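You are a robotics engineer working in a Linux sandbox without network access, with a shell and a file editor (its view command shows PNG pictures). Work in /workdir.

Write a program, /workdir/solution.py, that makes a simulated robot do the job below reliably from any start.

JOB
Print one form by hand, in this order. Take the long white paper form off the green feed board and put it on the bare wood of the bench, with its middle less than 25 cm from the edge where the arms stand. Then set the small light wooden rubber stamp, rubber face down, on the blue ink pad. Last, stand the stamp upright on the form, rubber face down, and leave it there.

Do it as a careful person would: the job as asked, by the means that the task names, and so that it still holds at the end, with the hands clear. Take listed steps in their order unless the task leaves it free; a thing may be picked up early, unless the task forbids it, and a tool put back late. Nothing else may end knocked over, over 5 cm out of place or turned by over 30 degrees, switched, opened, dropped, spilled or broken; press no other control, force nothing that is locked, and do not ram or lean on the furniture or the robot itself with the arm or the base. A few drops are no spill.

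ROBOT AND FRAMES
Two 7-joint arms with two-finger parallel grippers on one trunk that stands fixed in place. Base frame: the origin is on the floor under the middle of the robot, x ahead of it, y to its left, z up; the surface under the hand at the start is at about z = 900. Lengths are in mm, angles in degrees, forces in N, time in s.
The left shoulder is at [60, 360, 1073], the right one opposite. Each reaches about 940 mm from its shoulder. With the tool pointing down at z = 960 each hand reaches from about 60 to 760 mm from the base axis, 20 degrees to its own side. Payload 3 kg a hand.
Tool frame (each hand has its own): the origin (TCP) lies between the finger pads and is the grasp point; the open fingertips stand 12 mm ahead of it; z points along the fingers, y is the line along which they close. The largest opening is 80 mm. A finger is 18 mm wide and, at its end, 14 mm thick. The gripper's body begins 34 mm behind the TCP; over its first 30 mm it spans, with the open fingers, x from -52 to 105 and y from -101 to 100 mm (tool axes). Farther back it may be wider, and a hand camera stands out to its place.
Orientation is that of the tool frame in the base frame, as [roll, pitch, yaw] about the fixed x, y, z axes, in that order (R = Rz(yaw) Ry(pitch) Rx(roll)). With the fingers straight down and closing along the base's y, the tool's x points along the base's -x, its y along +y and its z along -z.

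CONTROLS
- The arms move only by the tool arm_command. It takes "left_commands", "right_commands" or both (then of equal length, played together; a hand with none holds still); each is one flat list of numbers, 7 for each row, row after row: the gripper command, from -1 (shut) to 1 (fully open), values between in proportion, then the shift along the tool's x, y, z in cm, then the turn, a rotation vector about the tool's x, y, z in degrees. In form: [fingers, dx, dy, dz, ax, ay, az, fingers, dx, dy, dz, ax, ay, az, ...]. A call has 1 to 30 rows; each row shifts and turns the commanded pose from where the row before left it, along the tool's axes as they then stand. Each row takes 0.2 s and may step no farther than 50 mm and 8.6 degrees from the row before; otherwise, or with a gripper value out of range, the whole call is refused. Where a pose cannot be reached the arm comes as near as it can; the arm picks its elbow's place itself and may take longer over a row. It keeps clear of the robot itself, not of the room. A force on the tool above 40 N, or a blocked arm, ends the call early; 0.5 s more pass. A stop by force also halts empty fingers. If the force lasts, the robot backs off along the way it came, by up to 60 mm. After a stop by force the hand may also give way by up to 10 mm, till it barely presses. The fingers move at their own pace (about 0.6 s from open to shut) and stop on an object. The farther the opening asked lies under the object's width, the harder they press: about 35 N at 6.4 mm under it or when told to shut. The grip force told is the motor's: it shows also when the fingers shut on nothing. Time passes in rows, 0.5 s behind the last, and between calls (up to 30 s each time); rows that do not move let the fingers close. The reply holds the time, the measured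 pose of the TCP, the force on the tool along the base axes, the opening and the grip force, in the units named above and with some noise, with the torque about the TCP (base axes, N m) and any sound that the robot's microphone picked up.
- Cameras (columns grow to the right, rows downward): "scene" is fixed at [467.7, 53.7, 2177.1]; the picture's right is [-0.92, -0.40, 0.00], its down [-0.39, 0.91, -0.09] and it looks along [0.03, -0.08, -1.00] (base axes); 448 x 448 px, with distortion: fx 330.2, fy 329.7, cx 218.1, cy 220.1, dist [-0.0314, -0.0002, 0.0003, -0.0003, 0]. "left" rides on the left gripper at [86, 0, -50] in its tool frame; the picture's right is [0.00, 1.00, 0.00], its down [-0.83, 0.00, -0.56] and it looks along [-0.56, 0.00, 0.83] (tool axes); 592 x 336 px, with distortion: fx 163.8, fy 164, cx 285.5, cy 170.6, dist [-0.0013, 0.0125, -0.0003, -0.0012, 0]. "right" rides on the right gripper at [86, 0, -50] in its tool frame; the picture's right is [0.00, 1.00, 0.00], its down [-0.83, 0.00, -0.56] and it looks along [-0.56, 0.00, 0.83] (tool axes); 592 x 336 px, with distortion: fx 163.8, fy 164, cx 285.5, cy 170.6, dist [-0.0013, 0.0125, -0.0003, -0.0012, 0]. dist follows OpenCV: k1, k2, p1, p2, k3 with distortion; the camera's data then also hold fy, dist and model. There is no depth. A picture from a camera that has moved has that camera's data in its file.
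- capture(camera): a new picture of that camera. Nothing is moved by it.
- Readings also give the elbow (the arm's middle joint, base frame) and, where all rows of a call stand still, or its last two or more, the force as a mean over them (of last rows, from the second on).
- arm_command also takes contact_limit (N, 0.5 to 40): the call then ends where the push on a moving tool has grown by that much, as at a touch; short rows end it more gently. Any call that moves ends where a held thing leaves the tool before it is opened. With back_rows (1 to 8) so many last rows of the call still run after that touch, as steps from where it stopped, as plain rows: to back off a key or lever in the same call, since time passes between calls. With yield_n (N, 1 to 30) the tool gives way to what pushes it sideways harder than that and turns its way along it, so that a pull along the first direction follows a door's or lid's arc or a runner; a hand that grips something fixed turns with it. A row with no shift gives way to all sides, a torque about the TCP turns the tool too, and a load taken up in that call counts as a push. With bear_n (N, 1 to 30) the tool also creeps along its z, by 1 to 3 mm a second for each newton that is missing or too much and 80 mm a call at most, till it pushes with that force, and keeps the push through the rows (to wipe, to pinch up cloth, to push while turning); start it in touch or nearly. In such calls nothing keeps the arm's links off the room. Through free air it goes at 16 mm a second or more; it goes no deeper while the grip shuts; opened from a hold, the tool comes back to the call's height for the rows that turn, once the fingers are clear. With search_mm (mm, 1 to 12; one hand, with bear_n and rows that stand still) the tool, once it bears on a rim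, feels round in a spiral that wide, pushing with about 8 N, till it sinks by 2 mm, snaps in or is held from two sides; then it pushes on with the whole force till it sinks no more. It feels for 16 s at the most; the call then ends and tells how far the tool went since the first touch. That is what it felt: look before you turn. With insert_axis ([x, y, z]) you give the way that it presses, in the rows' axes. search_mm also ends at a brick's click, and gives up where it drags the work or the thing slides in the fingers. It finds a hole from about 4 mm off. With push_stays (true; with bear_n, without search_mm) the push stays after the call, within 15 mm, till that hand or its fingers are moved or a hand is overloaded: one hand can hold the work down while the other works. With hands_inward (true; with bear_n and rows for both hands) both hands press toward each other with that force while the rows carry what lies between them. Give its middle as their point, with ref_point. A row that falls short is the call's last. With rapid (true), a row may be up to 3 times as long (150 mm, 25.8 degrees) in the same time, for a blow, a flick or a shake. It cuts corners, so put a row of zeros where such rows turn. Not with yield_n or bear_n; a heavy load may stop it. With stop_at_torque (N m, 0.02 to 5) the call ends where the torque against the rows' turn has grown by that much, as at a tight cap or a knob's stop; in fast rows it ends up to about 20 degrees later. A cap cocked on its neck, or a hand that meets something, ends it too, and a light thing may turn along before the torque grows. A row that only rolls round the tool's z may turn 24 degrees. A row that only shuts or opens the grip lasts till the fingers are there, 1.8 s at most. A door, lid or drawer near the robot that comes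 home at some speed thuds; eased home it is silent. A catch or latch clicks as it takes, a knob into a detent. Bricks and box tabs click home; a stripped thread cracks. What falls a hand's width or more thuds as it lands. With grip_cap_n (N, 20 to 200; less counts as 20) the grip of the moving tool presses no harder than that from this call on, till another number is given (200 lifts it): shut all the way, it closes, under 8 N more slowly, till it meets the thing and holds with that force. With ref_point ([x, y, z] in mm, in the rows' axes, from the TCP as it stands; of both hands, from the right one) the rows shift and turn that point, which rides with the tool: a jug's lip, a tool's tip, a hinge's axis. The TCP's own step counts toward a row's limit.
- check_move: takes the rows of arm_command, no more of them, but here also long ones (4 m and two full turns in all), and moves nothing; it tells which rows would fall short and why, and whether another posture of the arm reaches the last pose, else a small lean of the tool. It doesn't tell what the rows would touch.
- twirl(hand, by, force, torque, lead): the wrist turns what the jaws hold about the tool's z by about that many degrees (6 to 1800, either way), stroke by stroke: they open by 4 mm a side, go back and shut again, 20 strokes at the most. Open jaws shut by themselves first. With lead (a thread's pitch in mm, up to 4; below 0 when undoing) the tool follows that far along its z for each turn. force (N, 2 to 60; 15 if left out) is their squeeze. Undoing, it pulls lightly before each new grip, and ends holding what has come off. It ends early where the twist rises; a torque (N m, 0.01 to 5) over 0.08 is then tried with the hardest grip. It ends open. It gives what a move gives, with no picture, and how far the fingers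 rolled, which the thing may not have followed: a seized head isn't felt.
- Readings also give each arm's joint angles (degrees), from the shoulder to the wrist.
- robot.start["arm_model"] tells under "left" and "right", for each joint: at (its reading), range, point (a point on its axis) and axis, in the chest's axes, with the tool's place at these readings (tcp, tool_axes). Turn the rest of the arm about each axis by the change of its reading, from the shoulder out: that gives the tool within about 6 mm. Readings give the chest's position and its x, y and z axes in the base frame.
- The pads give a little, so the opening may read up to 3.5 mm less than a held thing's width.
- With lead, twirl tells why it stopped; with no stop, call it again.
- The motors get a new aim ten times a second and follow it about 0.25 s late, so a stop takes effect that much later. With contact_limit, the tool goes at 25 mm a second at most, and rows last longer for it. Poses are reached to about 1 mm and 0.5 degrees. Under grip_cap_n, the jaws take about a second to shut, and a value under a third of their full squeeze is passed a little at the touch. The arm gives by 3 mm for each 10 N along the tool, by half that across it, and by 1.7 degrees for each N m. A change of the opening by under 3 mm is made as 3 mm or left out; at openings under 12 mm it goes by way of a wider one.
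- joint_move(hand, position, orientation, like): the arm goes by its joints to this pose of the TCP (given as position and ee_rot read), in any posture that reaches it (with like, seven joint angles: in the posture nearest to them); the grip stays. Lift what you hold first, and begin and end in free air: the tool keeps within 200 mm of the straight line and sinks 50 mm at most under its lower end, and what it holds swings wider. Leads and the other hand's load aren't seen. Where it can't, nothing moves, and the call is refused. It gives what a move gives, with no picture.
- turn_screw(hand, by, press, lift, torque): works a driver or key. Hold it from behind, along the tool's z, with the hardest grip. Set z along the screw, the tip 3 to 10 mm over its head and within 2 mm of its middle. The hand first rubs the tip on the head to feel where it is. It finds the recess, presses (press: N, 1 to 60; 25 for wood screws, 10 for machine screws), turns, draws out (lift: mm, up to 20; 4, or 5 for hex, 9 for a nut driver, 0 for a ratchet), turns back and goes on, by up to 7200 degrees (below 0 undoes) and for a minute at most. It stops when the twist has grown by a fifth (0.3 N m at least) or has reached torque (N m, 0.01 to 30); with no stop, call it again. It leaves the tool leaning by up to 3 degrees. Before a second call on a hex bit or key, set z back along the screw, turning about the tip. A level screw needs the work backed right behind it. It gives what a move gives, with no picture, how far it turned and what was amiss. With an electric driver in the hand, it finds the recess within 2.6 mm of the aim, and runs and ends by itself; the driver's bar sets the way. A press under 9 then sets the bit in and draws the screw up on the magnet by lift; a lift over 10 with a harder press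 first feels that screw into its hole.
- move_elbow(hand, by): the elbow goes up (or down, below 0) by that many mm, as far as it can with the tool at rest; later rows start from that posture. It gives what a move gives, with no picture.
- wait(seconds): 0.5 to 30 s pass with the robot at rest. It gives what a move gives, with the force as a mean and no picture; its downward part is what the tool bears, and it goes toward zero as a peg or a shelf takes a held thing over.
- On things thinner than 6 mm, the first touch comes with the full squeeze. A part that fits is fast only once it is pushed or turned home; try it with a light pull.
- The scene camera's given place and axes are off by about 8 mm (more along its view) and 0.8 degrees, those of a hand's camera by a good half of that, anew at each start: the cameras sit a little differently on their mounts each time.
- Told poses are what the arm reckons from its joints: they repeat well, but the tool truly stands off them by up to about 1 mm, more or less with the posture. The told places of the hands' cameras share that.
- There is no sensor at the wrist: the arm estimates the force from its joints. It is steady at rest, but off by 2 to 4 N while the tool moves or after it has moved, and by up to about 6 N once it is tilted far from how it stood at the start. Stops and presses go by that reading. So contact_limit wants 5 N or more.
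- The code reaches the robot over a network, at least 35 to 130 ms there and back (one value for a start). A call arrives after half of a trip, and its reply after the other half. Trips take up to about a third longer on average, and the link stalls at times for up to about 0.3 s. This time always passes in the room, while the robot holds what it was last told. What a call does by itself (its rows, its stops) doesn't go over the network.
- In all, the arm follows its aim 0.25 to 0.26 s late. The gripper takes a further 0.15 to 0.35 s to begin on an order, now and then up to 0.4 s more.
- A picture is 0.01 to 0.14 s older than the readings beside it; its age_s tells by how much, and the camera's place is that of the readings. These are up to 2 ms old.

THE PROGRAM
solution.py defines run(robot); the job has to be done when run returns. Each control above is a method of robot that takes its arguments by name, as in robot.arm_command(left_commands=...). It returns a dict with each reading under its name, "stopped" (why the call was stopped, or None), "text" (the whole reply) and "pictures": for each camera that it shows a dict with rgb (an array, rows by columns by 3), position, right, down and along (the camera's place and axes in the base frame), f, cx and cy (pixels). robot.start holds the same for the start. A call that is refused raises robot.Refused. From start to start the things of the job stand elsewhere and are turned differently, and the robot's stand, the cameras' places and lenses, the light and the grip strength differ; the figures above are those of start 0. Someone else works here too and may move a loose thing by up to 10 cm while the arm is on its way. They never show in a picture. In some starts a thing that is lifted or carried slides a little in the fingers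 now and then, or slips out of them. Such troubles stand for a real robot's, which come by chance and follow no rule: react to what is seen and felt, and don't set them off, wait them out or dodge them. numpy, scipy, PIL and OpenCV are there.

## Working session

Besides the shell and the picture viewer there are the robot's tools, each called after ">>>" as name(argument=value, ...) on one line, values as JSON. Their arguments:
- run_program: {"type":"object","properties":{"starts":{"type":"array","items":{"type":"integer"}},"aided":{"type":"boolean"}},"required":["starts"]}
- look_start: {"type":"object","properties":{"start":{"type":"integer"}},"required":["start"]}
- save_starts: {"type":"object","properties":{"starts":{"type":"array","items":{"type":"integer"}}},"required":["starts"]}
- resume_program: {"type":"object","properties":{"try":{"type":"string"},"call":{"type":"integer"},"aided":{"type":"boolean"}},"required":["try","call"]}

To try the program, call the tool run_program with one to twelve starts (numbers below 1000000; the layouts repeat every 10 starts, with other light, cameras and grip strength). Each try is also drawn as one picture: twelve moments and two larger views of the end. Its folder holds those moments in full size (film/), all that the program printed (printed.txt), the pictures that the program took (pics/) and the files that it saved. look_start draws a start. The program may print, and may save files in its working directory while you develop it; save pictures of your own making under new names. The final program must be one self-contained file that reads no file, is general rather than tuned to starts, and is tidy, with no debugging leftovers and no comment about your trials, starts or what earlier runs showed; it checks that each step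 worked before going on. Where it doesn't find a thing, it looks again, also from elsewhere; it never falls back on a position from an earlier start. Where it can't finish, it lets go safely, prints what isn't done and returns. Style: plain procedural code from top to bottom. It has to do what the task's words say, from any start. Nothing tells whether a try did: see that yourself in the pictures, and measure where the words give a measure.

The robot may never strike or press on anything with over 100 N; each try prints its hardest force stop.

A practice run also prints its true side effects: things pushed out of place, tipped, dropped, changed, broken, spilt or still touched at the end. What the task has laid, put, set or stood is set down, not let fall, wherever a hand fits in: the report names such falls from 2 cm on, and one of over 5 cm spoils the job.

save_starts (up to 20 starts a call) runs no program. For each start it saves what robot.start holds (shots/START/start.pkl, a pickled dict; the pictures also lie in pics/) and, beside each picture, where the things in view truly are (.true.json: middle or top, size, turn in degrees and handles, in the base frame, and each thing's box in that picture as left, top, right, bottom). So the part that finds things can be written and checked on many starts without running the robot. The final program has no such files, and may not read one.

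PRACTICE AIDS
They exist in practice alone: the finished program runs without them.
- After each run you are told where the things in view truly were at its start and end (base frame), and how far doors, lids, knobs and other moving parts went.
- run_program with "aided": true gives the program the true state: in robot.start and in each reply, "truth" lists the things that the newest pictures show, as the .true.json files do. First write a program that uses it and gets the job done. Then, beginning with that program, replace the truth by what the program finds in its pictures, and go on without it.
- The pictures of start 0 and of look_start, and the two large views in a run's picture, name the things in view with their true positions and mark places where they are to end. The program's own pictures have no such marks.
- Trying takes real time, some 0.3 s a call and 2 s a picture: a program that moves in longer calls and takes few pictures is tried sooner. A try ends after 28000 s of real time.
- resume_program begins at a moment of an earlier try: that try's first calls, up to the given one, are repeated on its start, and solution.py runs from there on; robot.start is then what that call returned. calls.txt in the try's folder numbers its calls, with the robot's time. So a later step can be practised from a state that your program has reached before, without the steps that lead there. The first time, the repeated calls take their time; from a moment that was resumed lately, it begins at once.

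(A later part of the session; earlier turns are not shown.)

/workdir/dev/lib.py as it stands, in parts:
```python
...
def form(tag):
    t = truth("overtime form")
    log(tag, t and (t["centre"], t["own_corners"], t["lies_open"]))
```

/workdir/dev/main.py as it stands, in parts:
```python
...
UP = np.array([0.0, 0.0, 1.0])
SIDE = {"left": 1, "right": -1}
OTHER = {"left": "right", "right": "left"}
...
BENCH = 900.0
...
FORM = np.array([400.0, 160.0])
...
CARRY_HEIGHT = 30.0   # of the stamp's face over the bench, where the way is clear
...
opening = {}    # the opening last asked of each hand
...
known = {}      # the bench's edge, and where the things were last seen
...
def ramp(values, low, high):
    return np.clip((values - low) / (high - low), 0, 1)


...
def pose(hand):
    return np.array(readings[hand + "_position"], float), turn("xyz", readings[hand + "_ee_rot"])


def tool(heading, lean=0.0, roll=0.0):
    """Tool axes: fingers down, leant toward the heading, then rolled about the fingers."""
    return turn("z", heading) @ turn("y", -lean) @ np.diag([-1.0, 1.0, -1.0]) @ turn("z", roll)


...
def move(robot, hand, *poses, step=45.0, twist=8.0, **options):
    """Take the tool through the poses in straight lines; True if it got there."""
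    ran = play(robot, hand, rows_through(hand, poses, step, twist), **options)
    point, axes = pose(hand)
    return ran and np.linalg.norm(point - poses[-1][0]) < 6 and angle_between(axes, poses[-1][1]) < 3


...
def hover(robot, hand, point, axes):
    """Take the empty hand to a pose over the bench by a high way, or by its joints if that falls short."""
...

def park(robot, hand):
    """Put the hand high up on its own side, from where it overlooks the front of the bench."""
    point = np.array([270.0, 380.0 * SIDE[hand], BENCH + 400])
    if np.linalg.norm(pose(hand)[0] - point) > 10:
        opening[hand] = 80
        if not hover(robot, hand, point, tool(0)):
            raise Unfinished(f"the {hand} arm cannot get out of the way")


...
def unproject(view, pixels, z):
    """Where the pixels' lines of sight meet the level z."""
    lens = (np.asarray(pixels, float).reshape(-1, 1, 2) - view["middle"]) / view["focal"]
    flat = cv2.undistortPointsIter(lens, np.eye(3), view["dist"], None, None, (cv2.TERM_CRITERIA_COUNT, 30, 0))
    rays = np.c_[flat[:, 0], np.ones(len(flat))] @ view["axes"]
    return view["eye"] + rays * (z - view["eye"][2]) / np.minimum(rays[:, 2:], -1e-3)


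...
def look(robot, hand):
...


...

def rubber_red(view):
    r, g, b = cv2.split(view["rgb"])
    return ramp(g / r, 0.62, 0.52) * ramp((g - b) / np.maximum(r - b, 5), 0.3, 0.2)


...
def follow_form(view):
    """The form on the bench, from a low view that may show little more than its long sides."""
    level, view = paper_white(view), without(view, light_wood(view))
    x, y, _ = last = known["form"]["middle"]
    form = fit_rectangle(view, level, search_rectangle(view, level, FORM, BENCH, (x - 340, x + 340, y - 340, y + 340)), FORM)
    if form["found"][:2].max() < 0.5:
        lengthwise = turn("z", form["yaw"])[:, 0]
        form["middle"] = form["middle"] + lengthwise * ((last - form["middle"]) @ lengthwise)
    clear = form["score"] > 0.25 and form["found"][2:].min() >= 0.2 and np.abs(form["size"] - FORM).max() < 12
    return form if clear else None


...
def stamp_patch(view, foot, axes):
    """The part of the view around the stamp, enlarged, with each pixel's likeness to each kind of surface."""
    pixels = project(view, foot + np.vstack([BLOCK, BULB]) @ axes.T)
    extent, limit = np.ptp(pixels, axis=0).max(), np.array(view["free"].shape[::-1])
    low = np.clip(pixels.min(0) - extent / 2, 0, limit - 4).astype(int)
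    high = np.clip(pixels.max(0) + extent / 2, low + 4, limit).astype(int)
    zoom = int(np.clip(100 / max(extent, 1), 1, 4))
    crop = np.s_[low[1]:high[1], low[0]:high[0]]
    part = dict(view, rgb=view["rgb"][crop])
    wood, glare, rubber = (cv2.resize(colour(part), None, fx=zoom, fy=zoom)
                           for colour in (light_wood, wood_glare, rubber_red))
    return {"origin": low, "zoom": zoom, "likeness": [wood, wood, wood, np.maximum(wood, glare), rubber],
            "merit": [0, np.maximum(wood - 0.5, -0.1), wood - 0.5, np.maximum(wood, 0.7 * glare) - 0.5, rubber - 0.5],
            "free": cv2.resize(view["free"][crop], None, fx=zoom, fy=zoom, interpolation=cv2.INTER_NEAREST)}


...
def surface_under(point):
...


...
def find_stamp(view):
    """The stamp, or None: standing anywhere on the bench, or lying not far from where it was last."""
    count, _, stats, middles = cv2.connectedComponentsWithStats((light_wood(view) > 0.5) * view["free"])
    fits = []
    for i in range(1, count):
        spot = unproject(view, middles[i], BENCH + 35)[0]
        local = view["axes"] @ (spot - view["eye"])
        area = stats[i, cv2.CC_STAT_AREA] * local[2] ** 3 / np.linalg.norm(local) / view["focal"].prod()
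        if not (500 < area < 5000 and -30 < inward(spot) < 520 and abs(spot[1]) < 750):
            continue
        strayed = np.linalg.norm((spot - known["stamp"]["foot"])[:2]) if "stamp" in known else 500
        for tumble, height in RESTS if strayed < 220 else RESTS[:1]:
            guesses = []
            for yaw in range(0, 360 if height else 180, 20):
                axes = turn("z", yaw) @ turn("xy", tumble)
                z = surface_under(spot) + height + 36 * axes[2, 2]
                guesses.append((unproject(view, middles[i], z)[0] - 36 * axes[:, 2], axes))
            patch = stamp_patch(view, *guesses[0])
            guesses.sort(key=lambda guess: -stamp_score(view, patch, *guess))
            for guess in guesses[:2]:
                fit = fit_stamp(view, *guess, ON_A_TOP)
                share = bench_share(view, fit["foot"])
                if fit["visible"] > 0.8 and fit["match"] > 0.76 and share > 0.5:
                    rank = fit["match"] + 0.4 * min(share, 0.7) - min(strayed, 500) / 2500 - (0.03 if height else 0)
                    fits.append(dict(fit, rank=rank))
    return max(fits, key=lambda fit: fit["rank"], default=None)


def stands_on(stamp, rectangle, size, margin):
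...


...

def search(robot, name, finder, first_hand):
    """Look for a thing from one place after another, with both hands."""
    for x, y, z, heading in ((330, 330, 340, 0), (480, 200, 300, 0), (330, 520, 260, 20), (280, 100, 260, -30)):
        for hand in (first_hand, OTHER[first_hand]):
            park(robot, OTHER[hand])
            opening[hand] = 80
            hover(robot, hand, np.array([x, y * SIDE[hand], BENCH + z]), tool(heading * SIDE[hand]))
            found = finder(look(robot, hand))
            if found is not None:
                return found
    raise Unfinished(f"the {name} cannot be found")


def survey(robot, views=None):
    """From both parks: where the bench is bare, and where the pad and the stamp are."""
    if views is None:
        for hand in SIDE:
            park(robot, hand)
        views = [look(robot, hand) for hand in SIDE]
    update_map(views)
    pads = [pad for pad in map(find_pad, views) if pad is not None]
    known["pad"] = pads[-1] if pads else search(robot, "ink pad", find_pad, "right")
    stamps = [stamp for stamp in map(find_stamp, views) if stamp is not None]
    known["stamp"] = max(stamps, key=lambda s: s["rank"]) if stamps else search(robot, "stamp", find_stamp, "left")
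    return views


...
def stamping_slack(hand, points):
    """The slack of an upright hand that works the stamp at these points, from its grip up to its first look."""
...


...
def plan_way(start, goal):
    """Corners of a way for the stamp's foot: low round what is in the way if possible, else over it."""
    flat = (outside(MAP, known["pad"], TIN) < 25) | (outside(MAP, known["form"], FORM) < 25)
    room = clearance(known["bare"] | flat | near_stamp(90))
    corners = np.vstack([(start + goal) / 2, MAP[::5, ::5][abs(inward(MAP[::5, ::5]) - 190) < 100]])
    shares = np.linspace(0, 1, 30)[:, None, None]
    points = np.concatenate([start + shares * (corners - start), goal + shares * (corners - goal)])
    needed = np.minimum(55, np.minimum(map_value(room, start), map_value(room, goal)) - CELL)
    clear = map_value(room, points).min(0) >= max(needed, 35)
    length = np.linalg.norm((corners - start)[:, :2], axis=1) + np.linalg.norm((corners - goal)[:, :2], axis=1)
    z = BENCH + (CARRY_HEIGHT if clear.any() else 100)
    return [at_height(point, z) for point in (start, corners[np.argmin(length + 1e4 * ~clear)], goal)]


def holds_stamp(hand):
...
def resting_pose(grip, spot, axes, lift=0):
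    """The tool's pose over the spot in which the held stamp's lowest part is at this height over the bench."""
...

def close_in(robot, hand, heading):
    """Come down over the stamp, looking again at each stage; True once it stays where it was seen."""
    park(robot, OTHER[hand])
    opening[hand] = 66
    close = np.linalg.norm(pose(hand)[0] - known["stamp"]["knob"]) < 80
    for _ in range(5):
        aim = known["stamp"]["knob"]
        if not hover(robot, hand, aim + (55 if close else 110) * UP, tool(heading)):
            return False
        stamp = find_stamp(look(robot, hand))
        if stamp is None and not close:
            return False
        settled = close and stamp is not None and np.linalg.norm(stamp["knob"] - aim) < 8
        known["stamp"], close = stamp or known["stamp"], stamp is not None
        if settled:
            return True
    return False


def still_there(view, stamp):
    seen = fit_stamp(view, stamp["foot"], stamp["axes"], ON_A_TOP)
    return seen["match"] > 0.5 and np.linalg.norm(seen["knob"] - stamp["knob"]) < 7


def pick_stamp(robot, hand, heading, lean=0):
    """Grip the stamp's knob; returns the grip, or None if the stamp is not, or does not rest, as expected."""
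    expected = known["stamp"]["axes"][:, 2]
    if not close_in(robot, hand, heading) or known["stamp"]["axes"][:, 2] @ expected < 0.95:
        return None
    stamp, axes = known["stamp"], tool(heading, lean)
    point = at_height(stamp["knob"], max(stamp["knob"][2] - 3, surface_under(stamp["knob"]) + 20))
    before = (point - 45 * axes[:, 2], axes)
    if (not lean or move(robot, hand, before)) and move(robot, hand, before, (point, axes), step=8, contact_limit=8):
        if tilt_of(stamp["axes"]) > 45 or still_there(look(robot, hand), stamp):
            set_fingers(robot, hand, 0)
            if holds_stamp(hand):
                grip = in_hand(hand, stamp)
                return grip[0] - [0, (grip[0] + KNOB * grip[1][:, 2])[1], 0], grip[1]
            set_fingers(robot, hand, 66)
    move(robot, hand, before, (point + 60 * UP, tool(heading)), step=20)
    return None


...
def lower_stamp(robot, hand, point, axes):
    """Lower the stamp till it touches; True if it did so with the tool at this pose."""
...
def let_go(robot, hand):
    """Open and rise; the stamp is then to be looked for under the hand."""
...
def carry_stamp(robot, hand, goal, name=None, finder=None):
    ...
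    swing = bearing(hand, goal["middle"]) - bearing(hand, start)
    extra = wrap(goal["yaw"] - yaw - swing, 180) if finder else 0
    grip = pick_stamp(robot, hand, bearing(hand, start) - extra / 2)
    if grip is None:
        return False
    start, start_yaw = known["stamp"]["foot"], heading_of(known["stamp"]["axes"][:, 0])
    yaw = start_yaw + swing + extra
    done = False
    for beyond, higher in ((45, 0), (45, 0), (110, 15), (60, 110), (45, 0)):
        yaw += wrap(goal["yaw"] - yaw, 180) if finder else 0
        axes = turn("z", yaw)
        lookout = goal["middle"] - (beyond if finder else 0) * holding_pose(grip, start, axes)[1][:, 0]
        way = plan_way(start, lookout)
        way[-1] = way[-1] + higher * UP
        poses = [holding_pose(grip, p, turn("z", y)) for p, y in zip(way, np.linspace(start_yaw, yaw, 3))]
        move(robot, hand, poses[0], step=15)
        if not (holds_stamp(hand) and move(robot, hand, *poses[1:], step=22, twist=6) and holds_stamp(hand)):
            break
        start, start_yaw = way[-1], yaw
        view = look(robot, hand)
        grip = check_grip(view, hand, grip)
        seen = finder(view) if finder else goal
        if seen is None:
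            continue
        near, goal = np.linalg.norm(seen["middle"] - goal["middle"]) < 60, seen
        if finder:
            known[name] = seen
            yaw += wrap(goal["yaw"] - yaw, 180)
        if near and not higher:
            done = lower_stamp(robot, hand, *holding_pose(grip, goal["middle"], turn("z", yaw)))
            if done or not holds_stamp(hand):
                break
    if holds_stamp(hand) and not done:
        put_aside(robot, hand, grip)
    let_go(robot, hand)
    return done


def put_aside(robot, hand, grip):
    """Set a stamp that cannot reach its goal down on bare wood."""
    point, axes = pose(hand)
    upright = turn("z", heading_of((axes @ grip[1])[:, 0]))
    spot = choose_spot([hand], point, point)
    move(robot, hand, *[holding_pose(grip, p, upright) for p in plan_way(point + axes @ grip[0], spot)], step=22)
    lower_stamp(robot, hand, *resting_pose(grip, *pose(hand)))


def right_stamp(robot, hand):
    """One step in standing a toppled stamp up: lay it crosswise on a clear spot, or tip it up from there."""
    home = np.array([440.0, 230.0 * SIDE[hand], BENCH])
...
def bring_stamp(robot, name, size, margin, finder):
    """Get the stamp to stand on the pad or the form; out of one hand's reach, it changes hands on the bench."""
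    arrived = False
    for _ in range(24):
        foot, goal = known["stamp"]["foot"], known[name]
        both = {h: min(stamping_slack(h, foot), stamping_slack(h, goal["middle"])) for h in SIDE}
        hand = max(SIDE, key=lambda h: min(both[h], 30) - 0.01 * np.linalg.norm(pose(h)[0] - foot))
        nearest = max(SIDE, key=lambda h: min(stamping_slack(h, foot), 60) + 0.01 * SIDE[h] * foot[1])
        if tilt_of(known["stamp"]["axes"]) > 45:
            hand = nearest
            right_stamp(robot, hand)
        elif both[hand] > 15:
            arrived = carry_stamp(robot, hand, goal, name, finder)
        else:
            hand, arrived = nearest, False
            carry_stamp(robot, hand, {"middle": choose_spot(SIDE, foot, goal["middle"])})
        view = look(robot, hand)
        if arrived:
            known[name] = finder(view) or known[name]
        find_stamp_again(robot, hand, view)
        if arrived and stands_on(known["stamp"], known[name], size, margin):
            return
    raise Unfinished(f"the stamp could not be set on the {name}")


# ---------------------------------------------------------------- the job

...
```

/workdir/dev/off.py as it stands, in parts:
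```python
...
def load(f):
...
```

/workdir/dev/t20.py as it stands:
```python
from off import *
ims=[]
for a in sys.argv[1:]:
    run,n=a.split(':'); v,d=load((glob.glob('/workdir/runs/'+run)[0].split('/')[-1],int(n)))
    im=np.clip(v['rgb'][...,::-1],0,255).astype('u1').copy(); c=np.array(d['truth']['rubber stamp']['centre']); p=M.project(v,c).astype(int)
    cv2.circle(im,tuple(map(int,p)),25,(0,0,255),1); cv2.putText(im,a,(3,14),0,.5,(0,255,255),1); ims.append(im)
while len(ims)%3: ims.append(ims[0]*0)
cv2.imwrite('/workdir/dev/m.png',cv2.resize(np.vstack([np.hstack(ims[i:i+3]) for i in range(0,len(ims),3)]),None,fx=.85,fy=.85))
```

>>> run_program(starts=[6002,6016,5075,5097], aided=true)

```text
start 6002: the program ran to its end; ended at 206 s after 144 calls; force stops 0; side effects: none; picture: runs/019_start6002/film.png
truly, at the start (base frame, mm): overtime form middle [838.0, -139.0, 985.0], its own corners [[858.0, 73.0, 964.0], [677.0, -282.0, 986.0], [820.0, -354.0, 987.0], [999.0, 4.0, 986.0]], 100% lying open; front bench strip top [322.0, -63.0, 900.0], turned -88.0 degrees; rubber stamp middle [561.0, 426.0, 939.0], turned 136.0 degrees; stamp pad top [337.0, -511.0, 914.0], turned 94.0 degrees; rag middle [647.0, 77.0, 919.0], its own corners [[660.0, 85.0, 900.0], [740.0, 39.0, 920.0], [704.0, 86.0, 958.0], [536.0, 120.0, 900.0]], 26% lying open; rag middle [572.0, -56.0, 918.0], its own corners [[576.0, -54.0, 900.0], [615.0, -4.0, 914.0], [580.0, -10.0, 918.0], [468.0, -67.0, 903.0]], 20% lying open; rag middle [680.0, 188.0, 913.0], its own corners [[683.0, 206.0, 901.0], [676.0, 107.0, 900.0], [669.0, 217.0, 922.0], [705.0, 299.0, 900.0]], 26% lying open; numbering head middle [722.0, -18.0, 912.0], turned -100.0 degrees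; numbering head plunger middle [736.0, -20.0, 920.0], slid to -0.0 (shut 0.0, open 2.0); plastic spacer middle [745.0, 35.0, 903.0], turned -55.0 degrees; feed board middle [865.0, -265.0, 975.0], turned to -0.0 degrees (shut 0.0, open 35.0); packing board middle [710.0, -105.0, 902.0], its own corners [[662.0, -59.0, 900.0], [657.0, -144.0, 900.0], [757.0, -150.0, 900.0], [762.0, -65.0, 900.0]], 100% lying open; ink pad middle [301.0, -514.0, 908.0], turned 94.0 degrees; small spanner middle [790.0, -18.0, 905.0], turned -78.0 degrees; tape roll middle [813.0, 34.0, 909.0], turned -88.0 degrees; lead spacer middle [790.0, -18.0, 902.0], turned -38.0 degrees
truly, at the end (base frame, mm): overtime form middle [325.0, 103.0, 900.0], its own corners [[240.0, 301.0, 900.0], [250.0, -99.0, 900.0], [409.0, -95.0, 900.0], [400.0, 305.0, 900.0]], 100% lying open; front bench strip top [322.0, -63.0, 900.0], turned -88.0 degrees; rubber stamp middle [326.0, 106.0, 939.0], turned 86.0 degrees; stamp pad top [337.0, -511.0, 914.0], turned 94.0 degrees; ink pad middle [301.0, -514.0, 908.0], turned 94.0 degrees
truly, parts that move: numbering head plunger slides from 0 (shut) to 2 (open) mm: -0 at the start, -0 to -0 on the way, -0 at the end; feed board turns from 0 (shut) to 35 (open) degrees: -0 at the start, -0 to -0 on the way, -0 at the end
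The form lies on the bench with the inked stamp standing on it.

start 6016: the program ran to its end; ended at 151 s after 91 calls; force stops 0; side effects: none; picture: runs/019_start6016/film.png
truly, at the start (base frame, mm): overtime form middle [829.0, -195.0, 985.0], its own corners [[852.0, 17.0, 964.0], [665.0, -335.0, 986.0], [807.0, -409.0, 987.0], [992.0, -55.0, 986.0]], 100% lying open; front bench strip top [314.0, -110.0, 900.0], turned -89.0 degrees; rubber stamp middle [515.0, 161.0, 939.0], turned 118.0 degrees; stamp pad top [419.0, -529.0, 914.0], turned 139.0 degrees; rag middle [641.0, 24.0, 919.0], its own corners [[654.0, 32.0, 900.0], [734.0, -16.0, 920.0], [699.0, 33.0, 958.0], [531.0, 69.0, 900.0]], 26% lying open; rag middle [564.0, -107.0, 918.0], its own corners [[568.0, -105.0, 900.0], [608.0, -57.0, 914.0], [573.0, -61.0, 918.0], [460.0, -117.0, 903.0]], 20% lying open; rag middle [676.0, 135.0, 913.0], its own corners [[680.0, 153.0, 901.0], [671.0, 54.0, 900.0], [665.0, 164.0, 922.0], [703.0, 245.0, 900.0]], 26% lying open; ink pad middle [395.0, -556.0, 908.0], turned 139.0 degrees; numbering head middle [715.0, -72.0, 912.0], turned -101.0 degrees; plastic spacer middle [739.0, -20.0, 903.0], turned -56.0 degrees; packing board middle [701.0, -158.0, 902.0], its own corners [[654.0, -112.0, 900.0], [648.0, -197.0, 900.0], [747.0, -205.0, 900.0], [754.0, -120.0, 900.0]], 100% lying open; small spanner middle [783.0, -73.0, 905.0], turned -79.0 degrees; lead spacer middle [783.0, -73.0, 902.0], turned -39.0 degrees; tape roll middle [807.0, -21.0, 909.0], turned -89.0 degrees; feed board middle [854.0, -322.0, 975.0], turned to -0.0 degrees (shut 0.0, open 35.0)
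truly, at the end (base frame, mm): overtime form middle [323.0, 93.0, 900.0], its own corners [[252.0, 296.0, 900.0], [235.0, -104.0, 900.0], [395.0, -110.0, 900.0], [412.0, 289.0, 900.0]], 100% lying open; front bench strip top [314.0, -110.0, 900.0], turned -89.0 degrees; rubber stamp middle [324.0, 114.0, 939.0], turned 86.0 degrees; stamp pad top [419.0, -529.0, 914.0], turned 139.0 degrees; ink pad middle [395.0, -556.0, 908.0], turned 139.0 degrees
truly, parts that move: feed board turns from 0 (shut) to 35 (open) degrees: -0 at the start, -0 to -0 on the way, -0 at the end; numbering head plunger slides from 0 (shut) to 2 (open) mm: -0 at the start, -0 to -0 on the way, -0 at the end; press switch turns from 0 (shut) to 90 (open) degrees: 0 at the start, 0 to 0 on the way, 0 at the end
The form lies on the bench with the inked stamp standing on it.

start 5075: the program ran to its end; ended at 929 s after 779 calls; force stops 0; side effects: office stamp tipped; picture: runs/019_start5075/film.png
truly, at the start (base frame, mm): overtime form middle [908.0, -125.0, 985.0], its own corners [[916.0, 88.0, 964.0], [755.0, -277.0, 986.0], [902.0, -340.0, 987.0], [1060.0, 27.0, 986.0]], 100% lying open; front bench strip top [388.0, -79.0, 900.0], turned -85.0 degrees; rubber stamp middle [602.0, 260.0, 939.0], turned -171.0 degrees; stamp pad top [463.0, -403.0, 914.0], turned 59.0 degrees; ink pad middle [432.0, -385.0, 908.0], turned 59.0 degrees; rag middle [704.0, 80.0, 919.0], its own corners [[717.0, 88.0, 900.0], [800.0, 47.0, 920.0], [761.0, 92.0, 958.0], [592.0, 116.0, 900.0]], 26% lying open; rag middle [731.0, 193.0, 913.0], its own corners [[733.0, 210.0, 901.0], [732.0, 111.0, 900.0], [718.0, 221.0, 922.0], [750.0, 304.0, 900.0]], 26% lying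 open; rag middle [638.0, -57.0, 918.0], its own corners [[641.0, -55.0, 900.0], [677.0, -3.0, 914.0], [643.0, -11.0, 918.0], [534.0, -75.0, 903.0]], 20% lying open
truly, at the end (base frame, mm): overtime form middle [381.0, 108.0, 900.0], its own corners [[286.0, 302.0, 900.0], [315.0, -97.0, 900.0], [475.0, -86.0, 900.0], [446.0, 313.0, 900.0]], 100% lying open; front bench strip top [388.0, -79.0, 900.0], turned -85.0 degrees; rubber stamp middle [471.0, -199.0, 916.0], turned -112.0 degrees; stamp pad top [463.0, -403.0, 914.0], turned 59.0 degrees; ink pad middle [432.0, -385.0, 908.0], turned 59.0 degrees
truly, parts that move: feed board turns from 0 (shut) to 35 (open) degrees: -0 at the start, -0 to -0 on the way, -0 at the end; numbering head plunger slides from 0 (shut) to 2 (open) mm: -0 at the start, -0 to -0 on the way, -0 at the end; press switch turns from 0 (shut) to 90 (open) degrees: 0 at the start, 0 to 0 on the way, 0 at the end
Stopped: the stamp could not be set on the form. Not done: standing the stamp on the form.

start 5097: the program ran to its end; ended at 485 s after 363 calls; force stops 0; side effects: none; picture: runs/019_start5097/film.png
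truly, at the start (base frame, mm): overtime form middle [873.0, -202.0, 985.0], its own corners [[917.0, 7.0, 964.0], [697.0, -326.0, 986.0], [831.0, -413.0, 987.0], [1049.0, -78.0, 986.0]], 100% lying open; front bench strip top [369.0, -69.0, 900.0], turned -95.0 degrees; rubber stamp middle [618.0, 345.0, 939.0], turned -40.0 degrees; stamp pad top [469.0, -336.0, 914.0], turned 14.0 degrees; ink pad middle [460.0, -301.0, 908.0], turned 14.0 degrees; rag middle [618.0, -89.0, 918.0], its own corners [[622.0, -88.0, 900.0], [667.0, -43.0, 914.0], [631.0, -44.0, 918.0], [514.0, -89.0, 903.0]], 20% lying open; rag middle [707.0, 34.0, 919.0], its own corners [[721.0, 41.0, 900.0], [796.0, -14.0, 920.0], [766.0, 37.0, 958.0], [603.0, 89.0, 900.0]], 26% lying open; rag middle [753.0, 141.0, 913.0], its own corners [[758.0, 158.0, 901.0], [740.0, 61.0, 900.0], [745.0, 171.0, 922.0], [790.0, 248.0, 900.0]], 26% lying open
truly, at the end (base frame, mm): overtime form middle [390.0, 100.0, 900.0], its own corners [[326.0, 305.0, 900.0], [294.0, -93.0, 900.0], [453.0, -106.0, 900.0], [485.0, 293.0, 900.0]], 100% lying open; front bench strip top [369.0, -69.0, 900.0], turned -95.0 degrees; rubber stamp middle [323.0, -328.0, 939.0], turned -168.0 degrees; stamp pad top [469.0, -336.0, 914.0], turned 14.0 degrees; ink pad middle [460.0, -301.0, 908.0], turned 14.0 degrees
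truly, parts that move: feed board turns from 0 (shut) to 35 (open) degrees: -0 at the start, -0 to -0 on the way, -0 at the end; numbering head plunger slides from 0 (shut) to 2 (open) mm: -0 at the start, -0 to -0 on the way, -0 at the end; press switch turns from 0 (shut) to 90 (open) degrees: 0 at the start, 0 to 0 on the way, 0 at the end
Stopped: the stamp could not be set on the pad. Not done: setting the stamp on the ink pad, standing the stamp on the form.
```

```bash
cd /workdir; python dev/ev.py 019 420; grep STALE runs/019*/log.txt | cut -c10-; dev/sl.sh 019_start5097 "^7[0-9] " 60
```

```text
5075 (779) 90:SLIP 92:carry_stamp-F 127:SLIP 129:carry_stamp-F 131:tilt89 134:tilt89 137:tilt89 137:pick_stamp-N 139:tilt89 142:tilt89 145:tilt89 147:tilt89 150:tilt89 154:tilt89 158:tilt89 162:tilt89 165:tilt89 165:pick_stamp-N 167:tilt89 170:tilt89 173:tilt89 175:tilt89 178:tilt89 182:tilt89 186:tilt89 190:tilt89 193:tilt89 193:pick_stamp-N 195:tilt89 198:tilt89 201:tilt89 203:tilt89 206:tilt89 210:tilt89 214:tilt89 218:tilt8
5097 (363) 45:pick_stamp-N 45:carry_stamp-F 64: left hand out of reach, approached as far as the arm can: r 68:lower_stamp-F 70:carry_stamp-F 73: left hand out of reach, approached as far as the arm can: r 74: left hand out of reach, approached as far as the arm can: r 78: left hand out of reach, approached as far as the arm can: r 79: left hand out of reach, approached as far as the arm can: r 80:joint 86: left hand out of rea
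6002 (144) 98:follow_form-N 102:follow_form-N 106:follow_form-N 110:follow_form-N 114:follow_form-N 119:carry_stamp-F
6016 (91) 
start5075/log.txt:STALE pad [ 62. -79.   0.] [-97.  25.   0.]
start5075/log.txt:STALE form [  2. 100.   0.] [-91.  42.   0.]
start5097/log.txt:STALE pad [-75.  66.   0.] [-91. -41.   0.]
start6002/log.txt:STALE pad [  10. -100.    0.] [-44. -90.   0.]
start6002/log.txt:STALE form [ 43. -90.   0.] [-46. -89.   0.]
start6016/log.txt:STALE pad [ 21. -98.   0.] [ 69. -73.   0.]
start6016/log.txt:STALE form [-97.  26.   0.] [ 83. -56.   0.]
 carry_stamp False|72 <S [323,-328,939] -168 0> | find_stamp None|73 [323,-337,1050] w 66 left hand out of reach,approached as far as the arm can: row 3 (row 3: the arm would meet the other arm; short by 7 mm and 4 degrees)|74 [323,-337,1050] w 66 left hand out of reach,approached as far as the arm can: row 1 (row 1: the arm would meet the other arm; short by 30 mm and 0 degrees)|77 <S [323,-328,939] -168 0> | find_stamp None|78 [323,-337,1050] w 80 left hand out of reach,approached as far as the arm can: row 1 (row 1: the arm would meet the other arm; short by 30 mm and 0 degrees)|79 [323,-337,1050] w 80 left hand out of reach,approached as far as the arm can: row 1 (row 1: the arm would meet the other arm; short by 30 mm and 0 degrees)|80 joint [269,380,1300] w 80 |81 [270,379,1300] w 80 |83 <S [323,-328,939] -168 0> |85 <S [323,-328,939] -168 0> | find_stamp None| fs[324,-327,900] [yaw12 tilt0] 0.88}| choose_spot [350,-175,900]|86 [318,-247,1129] w 66 left hand out of reach,approached as far as the arm can: row 17 (row 17: the arm would meet the other arm; short by 39 mm and 4 degrees)| pick_stamp None| carry_stamp False|89 <S [323,-328,939] -168 0> | find_stamp None|90 [318,-247,1130] w 66 left hand out of reach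,approached as far as the arm can: row 1 (row 1: the arm would meet the other arm; short by 11 mm and 7 degrees)|93 <S [323,-328,939] -168 0> | find_stamp None|94 [270,378,1301] w 80 |96 <S [323,-328,939] -168 0> |98 <S [323,-328,939] -168 0> | find_stamp None| fs[324,-327,900] [yaw12 tilt0] 0.88}| choose_spot [350,-175,900]|99 [318,-247,1129] w 66 left hand out of reach,approached as far as the arm can: row 17 (row 17: the arm would meet the other arm; short by 39 mm and 4 degrees)| pick_stamp None| carry_stamp False|102 <S [323,-328,939] -168 0> | find_stamp None|103 [318,-248,1129] w 66 left hand out of reach,approached as far as the arm can: row 1 (row 1: the arm would meet the other arm; short by 11 mm and 7 degrees)|106 <S [323,-328,939] -168 0> | find_stamp None|107 [271,379,1300] w 80 |109 <S [323,-328,939] -168 0> |111 <S [323,-328,939] -168 0> | find_stamp None| fs[324,-327,900] [yaw12 tilt0] 0.88}| choose_spot [350,-175,900]|112 [317,-248,1130] w 66 left hand out of reach,approached as far as the arm can: row 17 (row 17: the arm would meet the other arm; short by 39 mm and 4 degrees)| pick_stamp None| carry_stamp False|115 <S [323,-328,939] -168 0> | find_stamp None|116 [317,-248,1130] w 66 left hand out of reach,approached as far as the arm can: row 1 (row 1: the arm would meet the other arm; short by 11 mm and 7 degrees)|119 <S [323,-328,939] -168 0> | find_stamp None|120 [269,379,1299] w 80 |122 <S [323,-328,939] -168 0> |124 <S [323,-328,939] -168 0> | find_stamp None| fs[324,-327,900] [yaw12 tilt0] 0.88}| choose_spot [350,-175,900]|125 [318,-247,1129] w 66 left hand out of reach,approached as far as the arm can: row 17 (row 17: the arm would meet the other arm; short by 39 mm and 4 degrees)| pick_stamp None|
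```

```bash
cd /workdir && dev/sl.sh 019_start5075 "^125 " 62 | sed -E 's/ w (66|80|65|79) //g'; python dev/sv.py 019*5075:131 019*5075:134 019*5075:137 019*5075:142 019*5075:147 019*5075:162; cp dev/m.png dev/m_a.png; python dev/t20.py 019*6002:98 019*6002:106 019*6002:110; python - <<'E'
import cv2,numpy as np
a=cv2.imread('/workdir/dev/m_a.png'); b=cv2.imread('/workdir/dev/m.png'); b=cv2.resize(b,(a.shape[1],b.shape[0]*a.shape[1]//b.shape[1])); cv2.imwrite('/workdir/dev/m.png',np.vstack([a,b]))
E
```

```text
 pick_stamp ([0,0,58],[yaw132 tilt180])|126 [465,-402,1058] w 29 |127 [442,-94,1057] w 0 STOP15 the held thing left the tool; the commanded pose is now th heard: thud|128 [443,-94,1057]|129 [442,-95,1115]| carry_stamp False|131 <S [471,-199,916] -112 89> | find_stamp None|132 [443,-94,1111]|134 <S [471,-199,916] -112 89> | fs[434,-185,915] [yaw69 tilt90] 0.85}| choose_spot [440,-230,900]|135 [492,-206,1024]|137 <S [471,-199,916] -112 89> | find_stamp None| pick_stamp None|139 <S [471,-199,916] -112 89> | find_stamp None|140 [434,-185,1109]|142 <S [471,-199,916] -112 89> | find_stamp None|143 [268,-380,1299]|145 <S [471,-199,916] -112 89> |147 <S [471,-199,916] -112 89> | find_stamp None| find_stamp None|148 [329,329,1240]|150 <S [471,-199,916] -112 89> | find_stamp None|151 [270,380,1300]|152 [329,-329,1240]|154 <S [471,-199,916] -112 89> | find_stamp None|155 [270,-380,1300]|156 [479,198,1201]|158 <S [471,-199,916] -112 89> | find_stamp None|159 [270,381,1299]|160 [480,-200,1199]|162 <S [471,-199,916] -112 89> | fs[436,-185,915] [yaw69 tilt90] 0.78}| choose_spot [440,-230,900]|163 [493,-208,1025]|165 <S [471,-199,916] -112 89> | find_stamp None| pick_stamp None|167 <S [471,-199,916] -112 89> | find_stamp None|168 [436,-185,1109]|170 <S [471,-199,916] -112 89> |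 find_stamp None|171 [268,-380,1300]|173 <S [471,-199,916] -112 89> |175 <S [471,-199,916] -112 89> | find_stamp None| find_stamp None|176 [329,329,1240]|178 <S [471,-199,916] -112 89> | find_stamp None|179 [270,379,1299]|180 [330,-330,1240]|182 <S [471,-199,916] -112 89> |
```

View /workdir/dev/m.png

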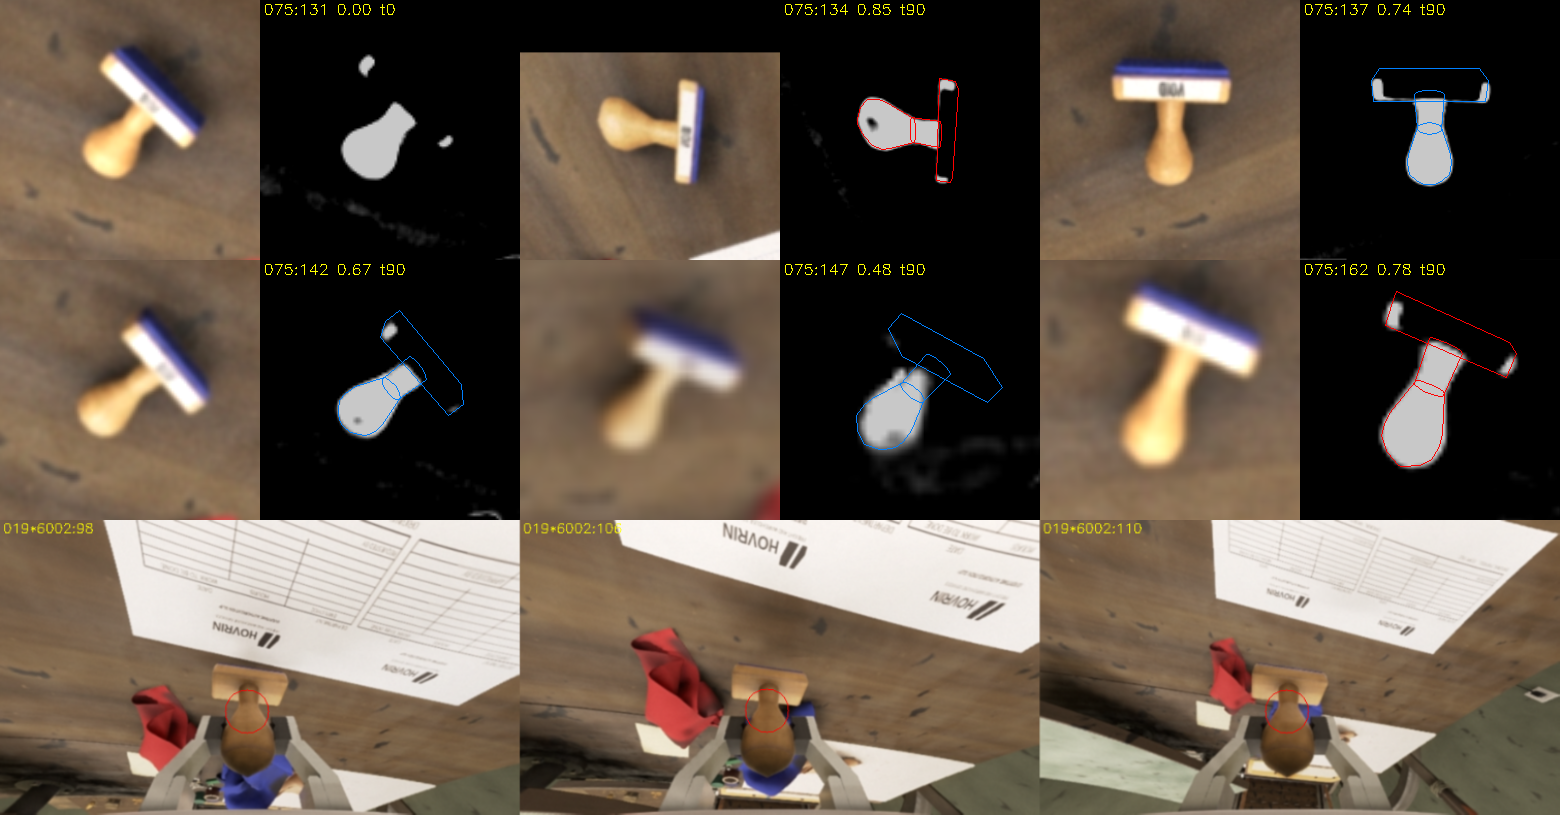

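```bash
cd /workdir/dev && python - <<'E'
s=open('main.py').read()
def rep(a,b):
    global s
    assert s.count(a)==1,(s.count(a),a)
    s=s.replace(a,b)
rep('''def rubber_red(view):
    r, g, b = cv2.split(view["rgb"])
    return ramp(g / r, 0.62, 0.52) * ramp((g - b) / np.maximum(r - b, 5), 0.3, 0.2)
''','''def stamp_rubber(view):
    """Red while it is dry, blue once it is inked."""
    r, g, b = cv2.split(view["rgb"])
    return np.maximum(ramp(g / r, 0.62, 0.52) * ramp((g - b) / np.maximum(r - b, 5), 0.3, 0.2), ramp(b / r, 1.05, 1.3))
''')
rep('wood_glare, rubber_red))','wood_glare, stamp_rubber))')
rep('''def park(robot, hand):
    """Put the hand high up on its own side, from where it overlooks the front of the bench."""
    point = np.array([270.0, 380.0 * SIDE[hand], BENCH + 400])
''','''def park(robot, hand, aside=380.0):
    """Put the hand high up on its own side, from where it overlooks the front of the bench."""
    point = np.array([270.0, aside * SIDE[hand], BENCH + 400])
''')
rep('''    park(robot, OTHER[hand])
    opening[hand] = 66
''','''    park(robot, OTHER[hand], aside=620.0)
    opening[hand] = 66
''')
rep('''    """The form on the bench, from a low view that may show little more than its long sides."""''',
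    '''    """The form on the bench, from a low view that may show no more than two of its sides."""''')
rep('''    clear = form["score"] > 0.25 and form["found"][2:].min() >= 0.2 and np.abs(form["size"] - FORM).max() < 12
''','''    sides = form["found"] >= 0.2
    clear = form["score"] > 0.25 and sides[2:].any() and sides.sum() >= 2 and np.abs(form["size"] - FORM).max() < 12
''')
rep('''    """From both parks: where the bench is bare, and where the pad and the stamp are."""''',
    '''    """From both parks: where the bench is bare, and where the pad, the laid form and the stamp are."""''')
rep('''    pads = [pad for pad in map(find_pad, views) if pad is not None]
    known["pad"] = pads[-1] if pads else search(robot, "ink pad", find_pad, "right")
''','''    known["pad"] = best_of(views, find_pad, "score") or search(robot, "ink pad", find_pad, "right")
    if "form" in known:
        known["form"] = best_of(views, find_form_on_bench, "score") or search(robot, "form", find_form_on_bench, "left")
''')
rep('''    stamps = [stamp for stamp in map(find_stamp, views) if stamp is not None]
    known["stamp"] = max(stamps, key=lambda s: s["rank"]) if stamps else search(robot, "stamp", find_stamp, "left")
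    return views
''','''    known["stamp"] = best_of(views, find_stamp, "rank") or search(robot, "stamp", find_stamp, "left")
''')
rep('''def search(robot, name, finder, first_hand):''','''def best_of(views, finder, measure):
    return max(filter(None, map(finder, views)), key=lambda thing: thing[measure], default=None)


def search(robot, name, finder, first_hand):''')
rep('''    for beyond, higher in ((45, 0), (45, 0), (110, 15), (60, 110), (45, 0)):''','''    for beyond in (45, 110, -20, 45):''')
rep('''        way[-1] = way[-1] + higher * UP
''','')
rep('''        if near and not higher:''','''        if near:''')
rep('''    if holds_stamp(hand) and not done:
        put_aside(robot, hand, grip)
    let_go(robot, hand)
    return done
''','''    if holds_stamp(hand) and not done:
        put_aside(robot, hand, grip)
        survey(robot)
    else:
        let_go(robot, hand)
    return done
''')
rep('''    lower_stamp(robot, hand, *resting_pose(grip, *pose(hand)))


def right_stamp''','''    lower_stamp(robot, hand, *resting_pose(grip, *pose(hand)))
    let_go(robot, hand)


def right_stamp''')
rep('(CARRY_HEIGHT if clear.any() else 100)','(CARRY_HEIGHT if clear.any() else 75)')
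open('main.py','w').write(s)
E
cat > t27.py <<'E'
from off import *
from multiprocessing import Pool
def job(f):
    cv2.setNumThreads(1)
    d=pickle.load(open(f,'rb')); P=d['readings'][d['hand']+'_position']
    if 'form' not in d['known'] or 'overtime form' not in d['truth']: return
    c=np.array(d['truth']['overtime form']['centre'])
    if P[2]>1280: k='park-'+d['hand']; fn=M.find_form_on_bench
    elif np.linalg.norm((c-P)[:2])<190 and P[2]<1130: k='low'; fn=M.follow_form
    else: return
    v,d=load(f); r=fn(v)
    return k,f[-13:-4],np.linalg.norm((r['middle']-c)[:2]) if r else np.nan
if __name__=="__main__":
    fs=[f for f in sorted(glob.glob('/workdir/runs/01[039]*/c[0-9]*.pkl')) if int(f[-7:-4])<150]
    with Pool(2) as p: R_=[r for r in p.map(job,fs) if r]
    for k in sorted({r[0] for r in R_}):
        rs=[r for r in R_ if r[0]==k]; print(k,len(rs),np.nanpercentile([r[2] for r in rs],[50,95]).round(),*[f"{r[1]}({r[2]:.0f})" for r in rs if not r[2]<20][:14])
E
OMP_NUM_THREADS=1 python t27.py; cd ..; python dev/sv.py 019*5075:131 019*5075:137 019*5075:142 019*5075:147 019*5075:154 019*5075:162
```

```text
low 67 [1. 3.] 6002/c106(nan) 6016/c079(22) 6016/c083(22)
park-left 37 [1. 2.]
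park-right 36 [1. 3.]
```

View /workdir/dev/m.png

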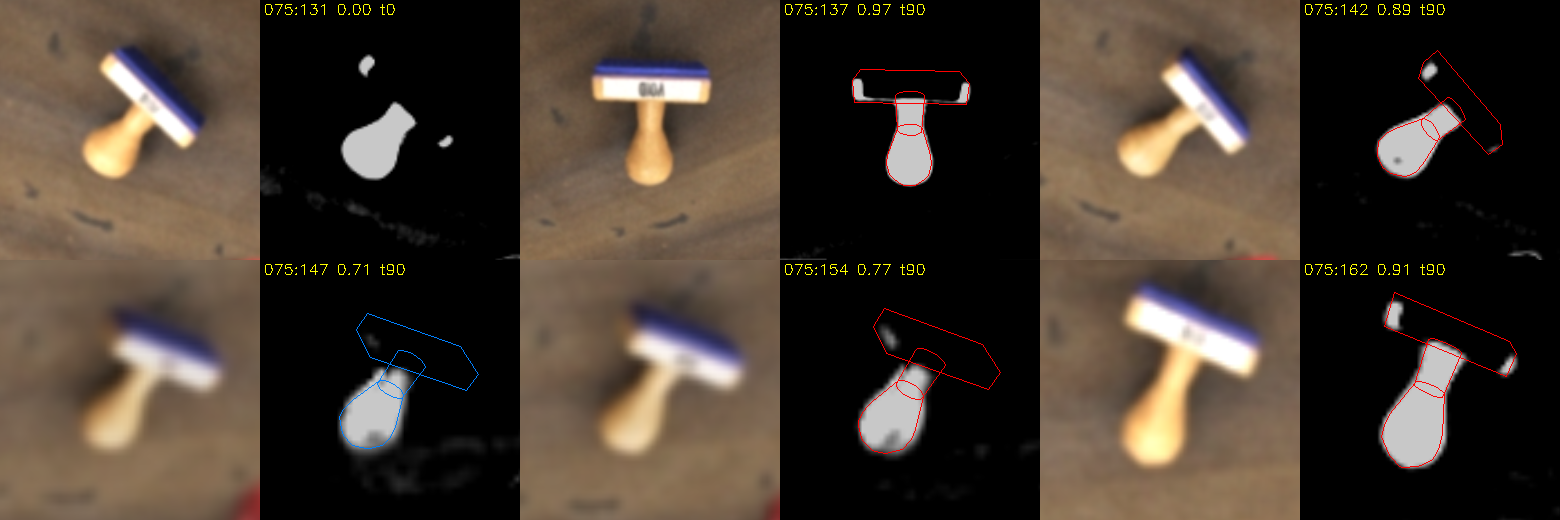

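```bash
cd /workdir/dev && python - <<'E'
s=open('main.py').read()
def rep(a,b):
    global s
    assert s.count(a)==1,(s.count(a),a)
    s=s.replace(a,b)
rep('(45, 110, -20, 45)','(45, 45, 100, -20, 45)')
rep('''                z = surface_under(spot) + height + 36 * axes[2, 2]
                guesses.append((unproject(view, middles[i], z)[0] - 36 * axes[:, 2], axes))
''','''                for up in (36, 50):   # the middle of the whole stamp, and of its handle alone
                    z = surface_under(spot) + height + up * axes[2, 2]
                    guesses.append((unproject(view, middles[i], z)[0] - up * axes[:, 2], axes))
''')
rep('for guess in guesses[:2]:','for guess in guesses[:3]:')
a=s.index('def close_in('); b=s.index('def still_there(')
s=s[:a]+'''def close_in(robot, hand, heading):
    """Come down over the stamp, looking at each stage, from another side after a miss; True once it stays put."""
    park(robot, OTHER[hand], aside=620.0)
    opening[hand] = 66
    close = np.linalg.norm(pose(hand)[0] - known["stamp"]["knob"]) < 80
    headings = [heading, heading + 50, heading - 50]
    for _ in range(7):
        aim = known["stamp"]["knob"]
        if not (headings and hover(robot, hand, aim + (55 if close else 110) * UP, tool(headings[0]))):
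            break
        stamp = find_stamp(look(robot, hand))
        if stamp is None:
            headings.pop(0)
        else:
            known["stamp"] = stamp
            if close and np.linalg.norm(stamp["knob"] - aim) < 8:
                return True
        close = stamp is not None
    return False


'''+s[b:]
rep('''    if (not lean or move(robot, hand, before)) and move(robot, hand, before, (point, axes), step=8, contact_limit=8):''',
    '''    if move(robot, hand, before) and move(robot, hand, (point, axes), step=8, contact_limit=8):''')
rep('''    arrived = False
    for _ in range(24):
        foot, goal = known["stamp"]["foot"], known[name]
        both = {h: min(stamping_slack(h, foot), stamping_slack(h, goal["middle"])) for h in SIDE}
''','''    arrived, failures = False, dict.fromkeys(SIDE, 0)
    for _ in range(24):
        foot, goal = known["stamp"]["foot"], known[name]
        reach = {h: min(stamping_slack(h, foot), 60) - 15 * failures[h] for h in SIDE}
        both = {h: min(reach[h], stamping_slack(h, goal["middle"])) for h in SIDE}
''')
rep('''key=lambda h: min(stamping_slack(h, foot), 60) + 0.01 * SIDE[h] * foot[1])''','''key=lambda h: reach[h] + 0.01 * SIDE[h] * foot[1])''')
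rep('''        if arrived and stands_on(known["stamp"], known[name], size, margin):
            return
''','''        if arrived and stands_on(known["stamp"], known[name], size, margin):
            return
        failures[hand] += 1
        if np.linalg.norm(known["stamp"]["foot"] - foot) > 15:
            failures = dict.fromkeys(SIDE, 0)
''')
open('main.py','w').write(s)
E
sed -i 's/    with Pool(2) as p: R_=\[r for r in p.map(job,fs) if r\]/    fs=[f for f in fs if int(f[-7:-4])<200]\n&/' t15.py
OMP_NUM_THREADS=1 timeout 560 python t15.py '007*' '008*' '013*' '019*' 2>&1 | grep -v -iE "warn|_nanq" | cut -c1-240; cd ..; cat dev/main.py dev/test_stale.py dev/harness.py > solution.py; cat dev/test_topple.py
```

```text
end-far 2 err [nan nan] match [nan nan nan] bad 2 226/c063(nan,nan) 226/c097(nan,nan)
end-near 12 err [2.9 3.3] match [0.82 0.83 0.84] bad 0
side-far 6 err [2.5 2.7] match [0.77 0.77 0.84] bad 2 075/c147(nan,nan) 075/c175(nan,nan)
side-near 40 err [2.1 3.1] match [0.79 0.82 0.87] bad 2 200/c087(nan,nan) 200/c090(nan,nan)
up-far 55 err [1.5 4.2] match [0.76 0.8  0.86] bad 10 133/c024(nan,nan) 144/c025(nan,nan) 144/c104(nan,nan) 155/c024(nan,nan) 199/c025(nan,nan) 213/c024(nan,nan) 245/c024(nan,nan) 099/c025(nan,nan) 544/c025(nan,nan) 655/c024(nan,nan)
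up-near 255 err [1.2 2.3] match [0.79 0.92 0.95] bad 22 144/c029(nan,nan) 544/c029(nan,nan) 097/c072(nan,nan) 097/c077(nan,nan) 097/c089(nan,nan) 097/c093(nan,nan) 097/c102(nan,nan) 097/c106(nan,nan) 097/c115(nan,nan) 097/c119(nan,nan)

_MORE=["right_stamp","close_in"]
def _test(robot):
    readings.update(robot.start); opening.update(left=80,right=80)
    get_bearings(robot); place_form(robot); survey(robot)
    rng=np.random.default_rng(int(known["stamp"]["foot"][1]))
    st=known["stamp"]; hand="left"; b=bearing(hand,st["foot"]); yaw=heading_of(st["axes"][:,0])
    long_way = rng.random()<0.3
    h=b+wrap(yaw+(0 if long_way else 90)-b,180)
    grip=pick_stamp(robot,hand,h)
    spot=choose_spot([hand],st["foot"],st["foot"]*[1,1,1]-[60,0,0])
    h2=bearing(hand,spot)+rng.uniform(-80,80)
    move(robot,hand,resting_pose(grip,st["foot"],tool(h),20),resting_pose(grip,spot,tool(h2),20),resting_pose(grip,spot,tool(h2,-58 if long_way else rng.choice([-42,36])),12),step=20)
    lower_stamp(robot,hand,*resting_pose(grip,*pose(hand))); let_go(robot,hand)
    move(robot,hand,(pose(hand)[0]+20*UP,tool(h2)))
    _L("TOPPLED",long_way)
    s=find_stamp(look(robot,hand))
    if s is None: survey(robot)
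    else: known["stamp"]=s
    try:
        bring_stamp(robot, "pad", PAD, -2, find_pad); bring_stamp(robot, "form", FORM, 10, follow_form); print("done")
    except Unfinished as t: print(t)
    for hand in SIDE: withdraw(robot,hand)
```

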